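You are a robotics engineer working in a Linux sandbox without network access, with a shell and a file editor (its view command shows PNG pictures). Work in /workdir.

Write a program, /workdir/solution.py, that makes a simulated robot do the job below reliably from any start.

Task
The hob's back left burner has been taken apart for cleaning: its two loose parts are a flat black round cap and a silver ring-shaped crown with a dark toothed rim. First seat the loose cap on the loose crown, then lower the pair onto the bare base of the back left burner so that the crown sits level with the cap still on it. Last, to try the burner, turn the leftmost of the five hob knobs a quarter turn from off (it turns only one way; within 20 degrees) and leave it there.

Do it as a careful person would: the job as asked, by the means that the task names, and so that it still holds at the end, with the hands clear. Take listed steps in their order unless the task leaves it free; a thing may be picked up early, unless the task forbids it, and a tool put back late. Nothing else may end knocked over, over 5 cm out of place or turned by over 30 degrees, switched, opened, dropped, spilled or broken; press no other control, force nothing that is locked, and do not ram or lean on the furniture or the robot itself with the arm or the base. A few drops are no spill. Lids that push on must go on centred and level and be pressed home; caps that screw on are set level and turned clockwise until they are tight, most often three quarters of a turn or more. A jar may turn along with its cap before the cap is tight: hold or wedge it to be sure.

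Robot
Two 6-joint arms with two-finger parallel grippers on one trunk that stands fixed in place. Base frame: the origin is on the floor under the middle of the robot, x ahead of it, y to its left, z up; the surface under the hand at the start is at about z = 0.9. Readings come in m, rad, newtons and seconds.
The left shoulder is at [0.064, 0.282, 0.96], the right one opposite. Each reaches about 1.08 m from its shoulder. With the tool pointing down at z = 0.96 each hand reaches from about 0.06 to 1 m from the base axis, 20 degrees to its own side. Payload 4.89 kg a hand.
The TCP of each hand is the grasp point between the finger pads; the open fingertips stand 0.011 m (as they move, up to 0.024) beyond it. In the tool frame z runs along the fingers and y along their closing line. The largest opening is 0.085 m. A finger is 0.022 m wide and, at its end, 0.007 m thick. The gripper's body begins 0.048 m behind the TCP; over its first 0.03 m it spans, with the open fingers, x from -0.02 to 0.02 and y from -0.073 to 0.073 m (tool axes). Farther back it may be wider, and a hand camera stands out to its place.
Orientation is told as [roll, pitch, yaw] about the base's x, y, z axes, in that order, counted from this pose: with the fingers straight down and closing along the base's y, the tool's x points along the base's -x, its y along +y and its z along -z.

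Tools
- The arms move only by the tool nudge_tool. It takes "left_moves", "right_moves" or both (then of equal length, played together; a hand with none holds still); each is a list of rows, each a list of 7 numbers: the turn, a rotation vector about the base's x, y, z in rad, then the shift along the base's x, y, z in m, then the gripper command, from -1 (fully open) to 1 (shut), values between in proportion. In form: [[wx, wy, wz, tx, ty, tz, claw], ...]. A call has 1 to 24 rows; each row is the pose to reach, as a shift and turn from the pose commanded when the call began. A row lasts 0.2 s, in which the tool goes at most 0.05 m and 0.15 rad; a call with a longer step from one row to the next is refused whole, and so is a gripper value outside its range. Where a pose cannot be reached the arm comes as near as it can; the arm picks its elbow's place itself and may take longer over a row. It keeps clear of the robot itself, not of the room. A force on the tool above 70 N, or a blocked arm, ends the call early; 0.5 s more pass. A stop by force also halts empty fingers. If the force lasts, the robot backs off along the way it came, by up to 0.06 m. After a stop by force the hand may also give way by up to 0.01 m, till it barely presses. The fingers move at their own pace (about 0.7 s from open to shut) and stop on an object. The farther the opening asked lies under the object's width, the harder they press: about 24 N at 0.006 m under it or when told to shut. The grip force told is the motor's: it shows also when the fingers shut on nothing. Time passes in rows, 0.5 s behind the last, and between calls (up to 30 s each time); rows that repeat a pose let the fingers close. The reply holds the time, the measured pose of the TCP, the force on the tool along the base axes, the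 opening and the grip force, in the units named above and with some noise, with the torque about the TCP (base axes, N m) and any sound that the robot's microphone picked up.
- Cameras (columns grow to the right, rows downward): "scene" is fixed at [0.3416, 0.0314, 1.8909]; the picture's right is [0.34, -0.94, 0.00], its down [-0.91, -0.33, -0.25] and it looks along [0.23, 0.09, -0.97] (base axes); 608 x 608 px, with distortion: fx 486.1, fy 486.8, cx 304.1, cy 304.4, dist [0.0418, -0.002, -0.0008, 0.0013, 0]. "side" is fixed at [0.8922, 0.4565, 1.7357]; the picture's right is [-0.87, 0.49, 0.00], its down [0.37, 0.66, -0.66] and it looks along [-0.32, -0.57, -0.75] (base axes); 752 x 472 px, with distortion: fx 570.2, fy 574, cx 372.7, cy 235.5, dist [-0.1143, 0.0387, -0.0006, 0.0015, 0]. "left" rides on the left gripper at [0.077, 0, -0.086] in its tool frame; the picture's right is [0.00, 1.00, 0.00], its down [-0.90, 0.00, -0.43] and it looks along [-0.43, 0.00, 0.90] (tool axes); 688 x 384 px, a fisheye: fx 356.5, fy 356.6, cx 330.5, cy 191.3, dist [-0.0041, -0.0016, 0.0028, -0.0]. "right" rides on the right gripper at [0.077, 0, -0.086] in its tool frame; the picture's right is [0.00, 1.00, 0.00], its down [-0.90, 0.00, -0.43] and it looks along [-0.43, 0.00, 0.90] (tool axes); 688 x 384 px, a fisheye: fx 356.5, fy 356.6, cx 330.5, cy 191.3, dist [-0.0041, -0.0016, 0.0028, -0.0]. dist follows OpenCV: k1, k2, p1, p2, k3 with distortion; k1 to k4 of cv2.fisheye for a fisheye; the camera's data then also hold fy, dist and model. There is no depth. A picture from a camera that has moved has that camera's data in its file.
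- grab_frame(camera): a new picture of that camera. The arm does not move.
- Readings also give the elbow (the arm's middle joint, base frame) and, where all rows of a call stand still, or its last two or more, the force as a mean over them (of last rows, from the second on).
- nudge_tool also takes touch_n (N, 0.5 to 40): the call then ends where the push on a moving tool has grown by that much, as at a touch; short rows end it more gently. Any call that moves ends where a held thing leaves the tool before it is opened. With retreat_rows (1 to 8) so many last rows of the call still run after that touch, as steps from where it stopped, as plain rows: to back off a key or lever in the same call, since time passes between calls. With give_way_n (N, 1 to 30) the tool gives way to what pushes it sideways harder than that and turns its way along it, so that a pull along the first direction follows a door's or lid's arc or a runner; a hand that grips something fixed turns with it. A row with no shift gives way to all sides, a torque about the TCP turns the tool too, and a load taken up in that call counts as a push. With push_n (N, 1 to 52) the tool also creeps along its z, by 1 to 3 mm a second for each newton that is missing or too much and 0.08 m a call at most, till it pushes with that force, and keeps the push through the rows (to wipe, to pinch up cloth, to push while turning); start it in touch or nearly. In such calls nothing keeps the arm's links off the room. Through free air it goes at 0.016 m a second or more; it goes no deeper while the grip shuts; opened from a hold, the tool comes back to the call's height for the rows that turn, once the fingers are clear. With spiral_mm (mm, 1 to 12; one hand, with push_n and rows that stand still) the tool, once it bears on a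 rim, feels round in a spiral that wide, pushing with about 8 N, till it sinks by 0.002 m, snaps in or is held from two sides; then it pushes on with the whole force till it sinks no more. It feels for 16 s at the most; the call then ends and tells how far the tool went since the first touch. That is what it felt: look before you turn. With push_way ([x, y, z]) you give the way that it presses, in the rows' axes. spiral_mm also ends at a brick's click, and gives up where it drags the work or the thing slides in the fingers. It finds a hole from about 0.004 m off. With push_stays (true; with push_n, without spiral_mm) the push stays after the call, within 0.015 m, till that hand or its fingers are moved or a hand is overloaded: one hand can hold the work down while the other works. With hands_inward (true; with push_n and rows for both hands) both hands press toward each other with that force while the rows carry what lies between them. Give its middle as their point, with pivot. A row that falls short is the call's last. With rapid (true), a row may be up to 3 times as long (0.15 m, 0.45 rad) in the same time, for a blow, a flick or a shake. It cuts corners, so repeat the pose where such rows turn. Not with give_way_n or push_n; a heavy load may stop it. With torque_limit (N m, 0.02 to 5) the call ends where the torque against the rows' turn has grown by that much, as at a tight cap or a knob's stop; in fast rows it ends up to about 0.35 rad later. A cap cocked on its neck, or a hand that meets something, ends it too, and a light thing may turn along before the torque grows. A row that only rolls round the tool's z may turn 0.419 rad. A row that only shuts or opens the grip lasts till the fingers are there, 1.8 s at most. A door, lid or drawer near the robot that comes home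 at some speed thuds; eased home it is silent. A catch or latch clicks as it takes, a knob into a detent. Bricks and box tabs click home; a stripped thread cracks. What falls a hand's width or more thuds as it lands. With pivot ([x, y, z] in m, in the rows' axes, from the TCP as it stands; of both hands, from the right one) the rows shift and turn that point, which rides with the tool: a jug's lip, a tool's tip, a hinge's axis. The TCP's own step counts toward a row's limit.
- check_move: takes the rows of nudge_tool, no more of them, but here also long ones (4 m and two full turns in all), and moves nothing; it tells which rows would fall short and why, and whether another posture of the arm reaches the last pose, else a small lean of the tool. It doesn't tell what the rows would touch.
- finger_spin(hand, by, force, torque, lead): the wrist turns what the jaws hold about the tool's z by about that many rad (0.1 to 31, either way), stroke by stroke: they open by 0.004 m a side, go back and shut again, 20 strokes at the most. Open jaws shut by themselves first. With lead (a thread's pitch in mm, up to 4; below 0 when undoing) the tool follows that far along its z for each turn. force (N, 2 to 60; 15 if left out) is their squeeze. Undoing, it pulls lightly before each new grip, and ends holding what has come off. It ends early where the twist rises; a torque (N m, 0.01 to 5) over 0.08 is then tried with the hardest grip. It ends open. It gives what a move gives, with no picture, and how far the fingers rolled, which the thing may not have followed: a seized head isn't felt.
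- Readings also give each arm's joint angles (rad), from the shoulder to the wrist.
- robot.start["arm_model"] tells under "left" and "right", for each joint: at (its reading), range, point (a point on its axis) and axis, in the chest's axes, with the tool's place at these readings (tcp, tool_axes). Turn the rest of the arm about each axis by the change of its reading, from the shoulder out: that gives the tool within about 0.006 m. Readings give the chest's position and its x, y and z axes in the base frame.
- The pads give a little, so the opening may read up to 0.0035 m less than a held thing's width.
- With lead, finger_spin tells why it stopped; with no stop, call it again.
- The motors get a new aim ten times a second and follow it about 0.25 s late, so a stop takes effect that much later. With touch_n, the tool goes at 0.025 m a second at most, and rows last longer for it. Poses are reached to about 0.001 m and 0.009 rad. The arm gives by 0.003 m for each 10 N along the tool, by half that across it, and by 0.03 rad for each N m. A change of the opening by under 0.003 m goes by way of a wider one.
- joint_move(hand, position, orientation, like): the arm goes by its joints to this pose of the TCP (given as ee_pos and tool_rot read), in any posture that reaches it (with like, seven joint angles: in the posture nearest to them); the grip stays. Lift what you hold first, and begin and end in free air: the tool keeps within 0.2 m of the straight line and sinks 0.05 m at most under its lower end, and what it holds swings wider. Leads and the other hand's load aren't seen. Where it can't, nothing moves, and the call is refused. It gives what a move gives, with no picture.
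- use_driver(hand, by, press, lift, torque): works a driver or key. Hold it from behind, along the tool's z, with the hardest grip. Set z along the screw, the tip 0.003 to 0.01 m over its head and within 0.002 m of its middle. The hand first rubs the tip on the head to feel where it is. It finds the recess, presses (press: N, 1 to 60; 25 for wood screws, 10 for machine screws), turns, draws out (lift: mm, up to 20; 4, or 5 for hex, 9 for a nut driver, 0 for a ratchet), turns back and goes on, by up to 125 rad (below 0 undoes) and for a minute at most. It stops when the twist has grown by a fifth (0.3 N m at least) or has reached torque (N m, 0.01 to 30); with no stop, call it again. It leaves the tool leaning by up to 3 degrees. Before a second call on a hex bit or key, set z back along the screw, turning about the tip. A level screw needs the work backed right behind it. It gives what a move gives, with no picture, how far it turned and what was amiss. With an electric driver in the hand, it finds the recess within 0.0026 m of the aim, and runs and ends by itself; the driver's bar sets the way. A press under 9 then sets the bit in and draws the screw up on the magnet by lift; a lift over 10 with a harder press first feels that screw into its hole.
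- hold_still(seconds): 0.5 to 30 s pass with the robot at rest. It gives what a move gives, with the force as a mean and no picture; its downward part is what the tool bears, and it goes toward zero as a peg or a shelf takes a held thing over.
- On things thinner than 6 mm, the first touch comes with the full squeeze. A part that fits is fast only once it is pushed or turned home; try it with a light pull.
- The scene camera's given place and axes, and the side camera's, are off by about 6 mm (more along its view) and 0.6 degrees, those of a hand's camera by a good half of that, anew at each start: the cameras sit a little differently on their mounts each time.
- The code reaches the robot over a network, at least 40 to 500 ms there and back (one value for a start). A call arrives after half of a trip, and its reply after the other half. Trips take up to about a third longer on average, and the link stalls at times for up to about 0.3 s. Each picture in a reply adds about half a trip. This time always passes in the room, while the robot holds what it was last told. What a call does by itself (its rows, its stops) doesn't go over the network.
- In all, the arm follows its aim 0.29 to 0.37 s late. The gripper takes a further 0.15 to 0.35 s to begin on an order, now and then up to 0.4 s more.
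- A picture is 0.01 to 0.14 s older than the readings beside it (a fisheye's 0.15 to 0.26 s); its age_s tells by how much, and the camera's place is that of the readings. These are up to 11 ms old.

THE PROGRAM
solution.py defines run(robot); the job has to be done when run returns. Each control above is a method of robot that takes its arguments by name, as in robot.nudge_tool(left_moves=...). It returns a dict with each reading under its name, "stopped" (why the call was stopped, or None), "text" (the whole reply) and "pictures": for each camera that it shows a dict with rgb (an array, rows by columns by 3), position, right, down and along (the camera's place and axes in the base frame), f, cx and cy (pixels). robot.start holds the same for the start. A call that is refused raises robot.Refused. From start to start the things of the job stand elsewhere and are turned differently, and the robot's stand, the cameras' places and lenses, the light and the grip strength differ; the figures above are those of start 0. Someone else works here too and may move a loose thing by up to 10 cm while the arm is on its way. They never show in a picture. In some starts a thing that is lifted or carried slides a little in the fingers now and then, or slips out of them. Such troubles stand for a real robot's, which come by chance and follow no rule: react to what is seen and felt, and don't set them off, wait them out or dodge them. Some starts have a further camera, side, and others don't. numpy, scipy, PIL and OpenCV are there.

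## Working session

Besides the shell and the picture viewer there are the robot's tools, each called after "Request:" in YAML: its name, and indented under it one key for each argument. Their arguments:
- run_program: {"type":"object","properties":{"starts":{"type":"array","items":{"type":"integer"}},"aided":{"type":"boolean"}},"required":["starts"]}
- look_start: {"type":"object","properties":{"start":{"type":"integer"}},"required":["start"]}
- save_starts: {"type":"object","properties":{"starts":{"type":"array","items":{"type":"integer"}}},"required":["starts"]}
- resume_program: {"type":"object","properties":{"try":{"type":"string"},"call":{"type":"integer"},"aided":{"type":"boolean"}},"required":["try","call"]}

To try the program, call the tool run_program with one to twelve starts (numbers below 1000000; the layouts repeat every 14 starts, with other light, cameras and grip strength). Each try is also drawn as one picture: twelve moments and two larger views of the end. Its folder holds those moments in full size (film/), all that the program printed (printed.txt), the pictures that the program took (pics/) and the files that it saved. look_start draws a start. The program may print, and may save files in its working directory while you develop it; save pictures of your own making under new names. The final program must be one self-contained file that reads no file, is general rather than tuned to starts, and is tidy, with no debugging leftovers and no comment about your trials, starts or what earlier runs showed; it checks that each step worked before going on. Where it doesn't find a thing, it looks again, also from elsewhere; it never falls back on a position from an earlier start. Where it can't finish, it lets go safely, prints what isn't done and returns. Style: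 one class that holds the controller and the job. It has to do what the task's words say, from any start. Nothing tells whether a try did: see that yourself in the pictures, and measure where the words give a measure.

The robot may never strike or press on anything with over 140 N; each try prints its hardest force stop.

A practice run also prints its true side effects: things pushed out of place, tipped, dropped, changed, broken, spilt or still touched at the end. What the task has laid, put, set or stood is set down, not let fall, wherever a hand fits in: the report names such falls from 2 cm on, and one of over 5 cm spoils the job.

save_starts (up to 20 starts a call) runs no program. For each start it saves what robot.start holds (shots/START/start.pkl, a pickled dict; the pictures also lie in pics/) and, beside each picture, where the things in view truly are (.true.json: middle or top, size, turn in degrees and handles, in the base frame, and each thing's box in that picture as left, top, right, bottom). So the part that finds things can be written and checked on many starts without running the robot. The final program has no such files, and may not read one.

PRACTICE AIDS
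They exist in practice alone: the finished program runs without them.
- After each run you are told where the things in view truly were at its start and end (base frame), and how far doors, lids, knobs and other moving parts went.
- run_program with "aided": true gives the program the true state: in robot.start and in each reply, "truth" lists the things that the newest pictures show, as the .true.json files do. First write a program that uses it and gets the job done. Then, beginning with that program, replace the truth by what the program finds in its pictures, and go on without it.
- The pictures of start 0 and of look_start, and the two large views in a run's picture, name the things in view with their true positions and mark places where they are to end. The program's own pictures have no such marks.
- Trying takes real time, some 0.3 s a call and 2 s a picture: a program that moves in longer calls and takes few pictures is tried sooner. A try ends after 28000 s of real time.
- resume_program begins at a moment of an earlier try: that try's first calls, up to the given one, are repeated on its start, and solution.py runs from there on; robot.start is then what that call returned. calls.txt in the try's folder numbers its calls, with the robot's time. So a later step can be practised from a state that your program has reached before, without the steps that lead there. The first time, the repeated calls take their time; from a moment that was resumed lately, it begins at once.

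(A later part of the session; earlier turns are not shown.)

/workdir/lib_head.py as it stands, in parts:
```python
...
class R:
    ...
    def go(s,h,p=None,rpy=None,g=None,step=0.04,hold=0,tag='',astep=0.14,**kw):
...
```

View /workdir/my/a.png

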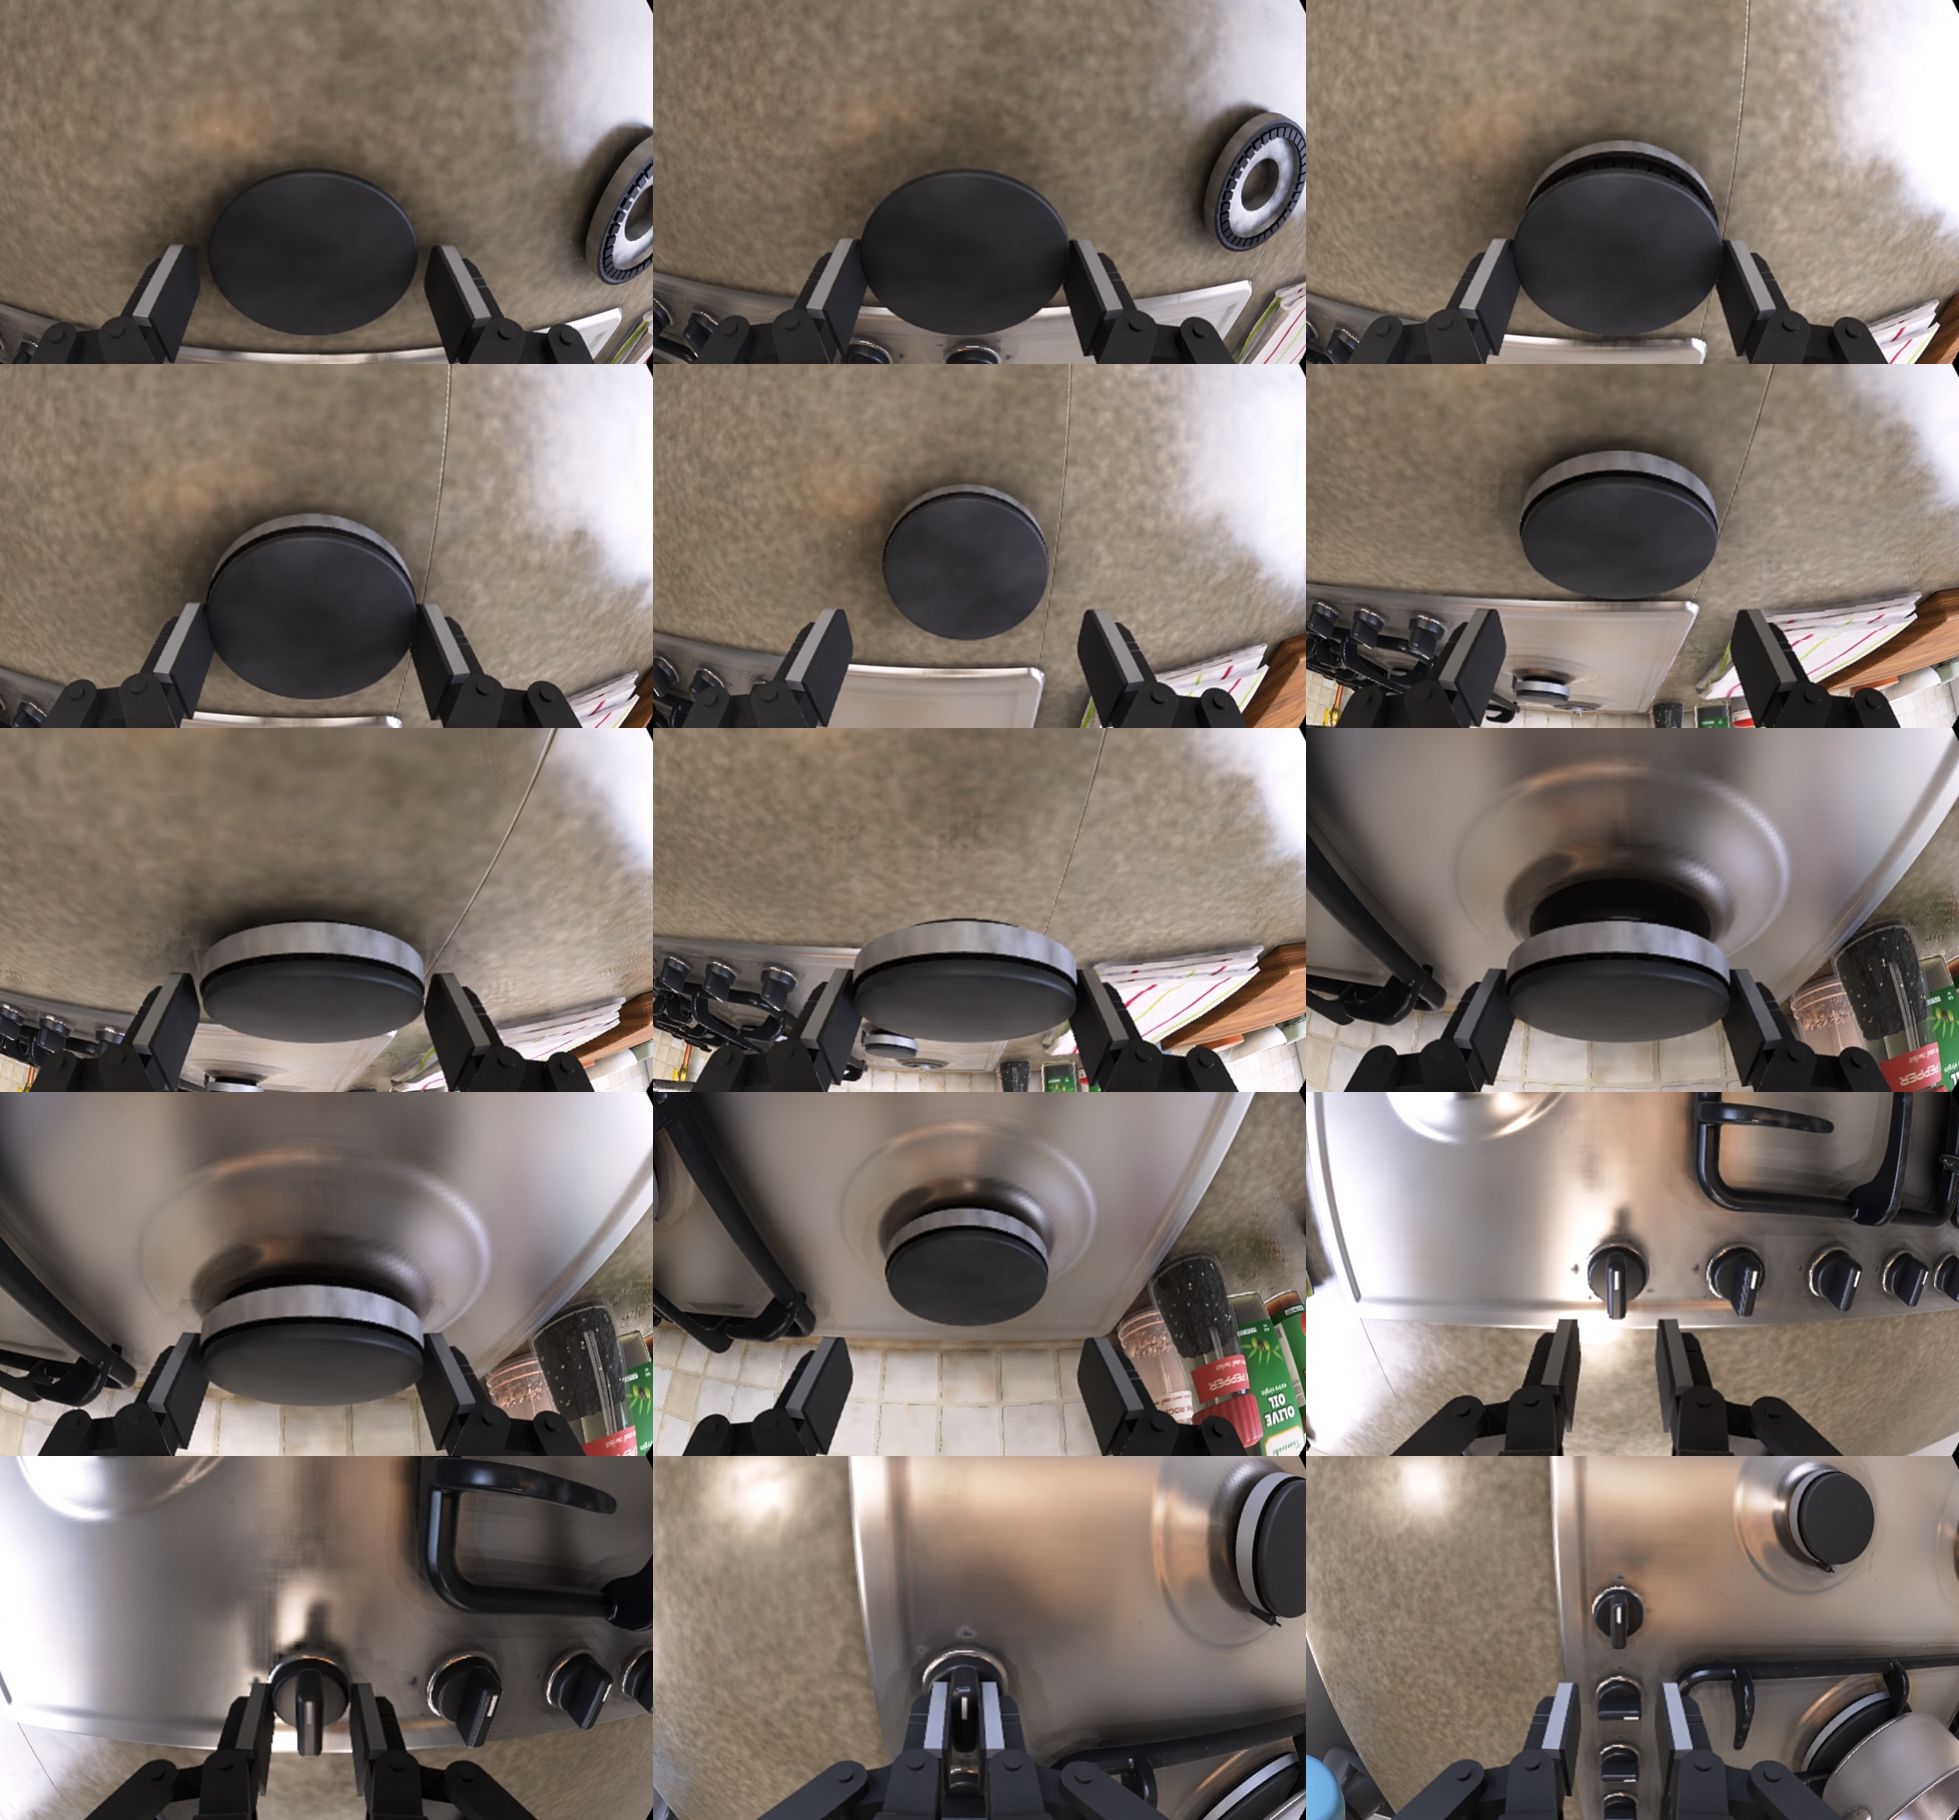

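```bash
cd /workdir; cat lib_head.py > solution.py; cat >> solution.py <<'E'
def run(robot):
    r=R(robot); h='left'
    T={}
    def upd(tt):
        for t in tt or []: T[t['name']]=t
    upd(robot.start['truth'])
    def snap(name,cam='left'):
        o=robot.grab_frame(camera=cam); upd(o.get('truth'))
        pickle.dump({'pic':o['pictures'][cam],'truth':dict(T),'read':{k:v for k,v in r.last.items() if k not in('pictures','truth')}},open(f'{name}.pkl','wb'))
    def view(P,yaw,pitch,d,name,back=0.0):
        q=Rot.from_euler('xyz',[0,pitch,yaw])
        p=np.array(P)+q.apply([0,0,d])-back*np.array([np.cos(yaw),np.sin(yaw),0])
        r.go(h,p,[0,pitch,yaw],hold=1); snap(name)
    r.go('right',[0.33,-0.48,1.25])
    r.go(h,[0.38,0.0,1.2],hold=1); snap('overA'); snap('scene','scene')
    r.go(h,[0.52,-0.1,1.18],hold=1); snap('overB')
    r.go(h,[0.70,0.05,1.12],[0,-0.2,0],hold=1); snap('overC')
    K=np.array(T['back left burner knob']['centre']); B=np.array([K[0]+0.335,K[1]+0.079,0.917])
    view(B,0,-0.5,0.10,'base0',back=-0.02)
    view(B,-0.4,-0.5,0.07,'base1',back=-0.03)
    view(B,0,-0.65,0.07,'base2',back=-0.02)
    r.go(h,[0.7,0.05,1.05],[0,-0.2,0])
    view(K,0,0,0.08,'knob0',back=-0.03)
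    view(K,-1.57,0,0.08,'knob1',back=-0.05)
    view(K,-3.14,0,0.08,'knob2',back=-0.05)
    r.go(h,[0.5,0.05,1.05],[0,0,-1.57],astep=0.14)
    C=lambda: np.array(T['medium burner crown']['centre'])
    view(C(),-1.57,0,0.14,'crown0')
    view(C(),-1.57,0,0.06,'crown1')
    view(C(),0,0,0.06,'crown2')
    view(C(),1.2,0,0.06,'crown3')
    view(C(),0,-0.5,0.06,'crown4')
    view(C(),0,0.3,0.06,'crown5')
    C=lambda: np.array(T['medium burner cap']['centre'])
    view(C(),0,0,0.14,'cap0')
    view(C(),0,0,0.06,'cap1')
    view(C(),-1.57,0,0.06,'cap2')
    view(C(),0,-0.5,0.06,'cap3')
    view(C(),0,0,0.035,'cap4')
E
```

```text
(no output)
```

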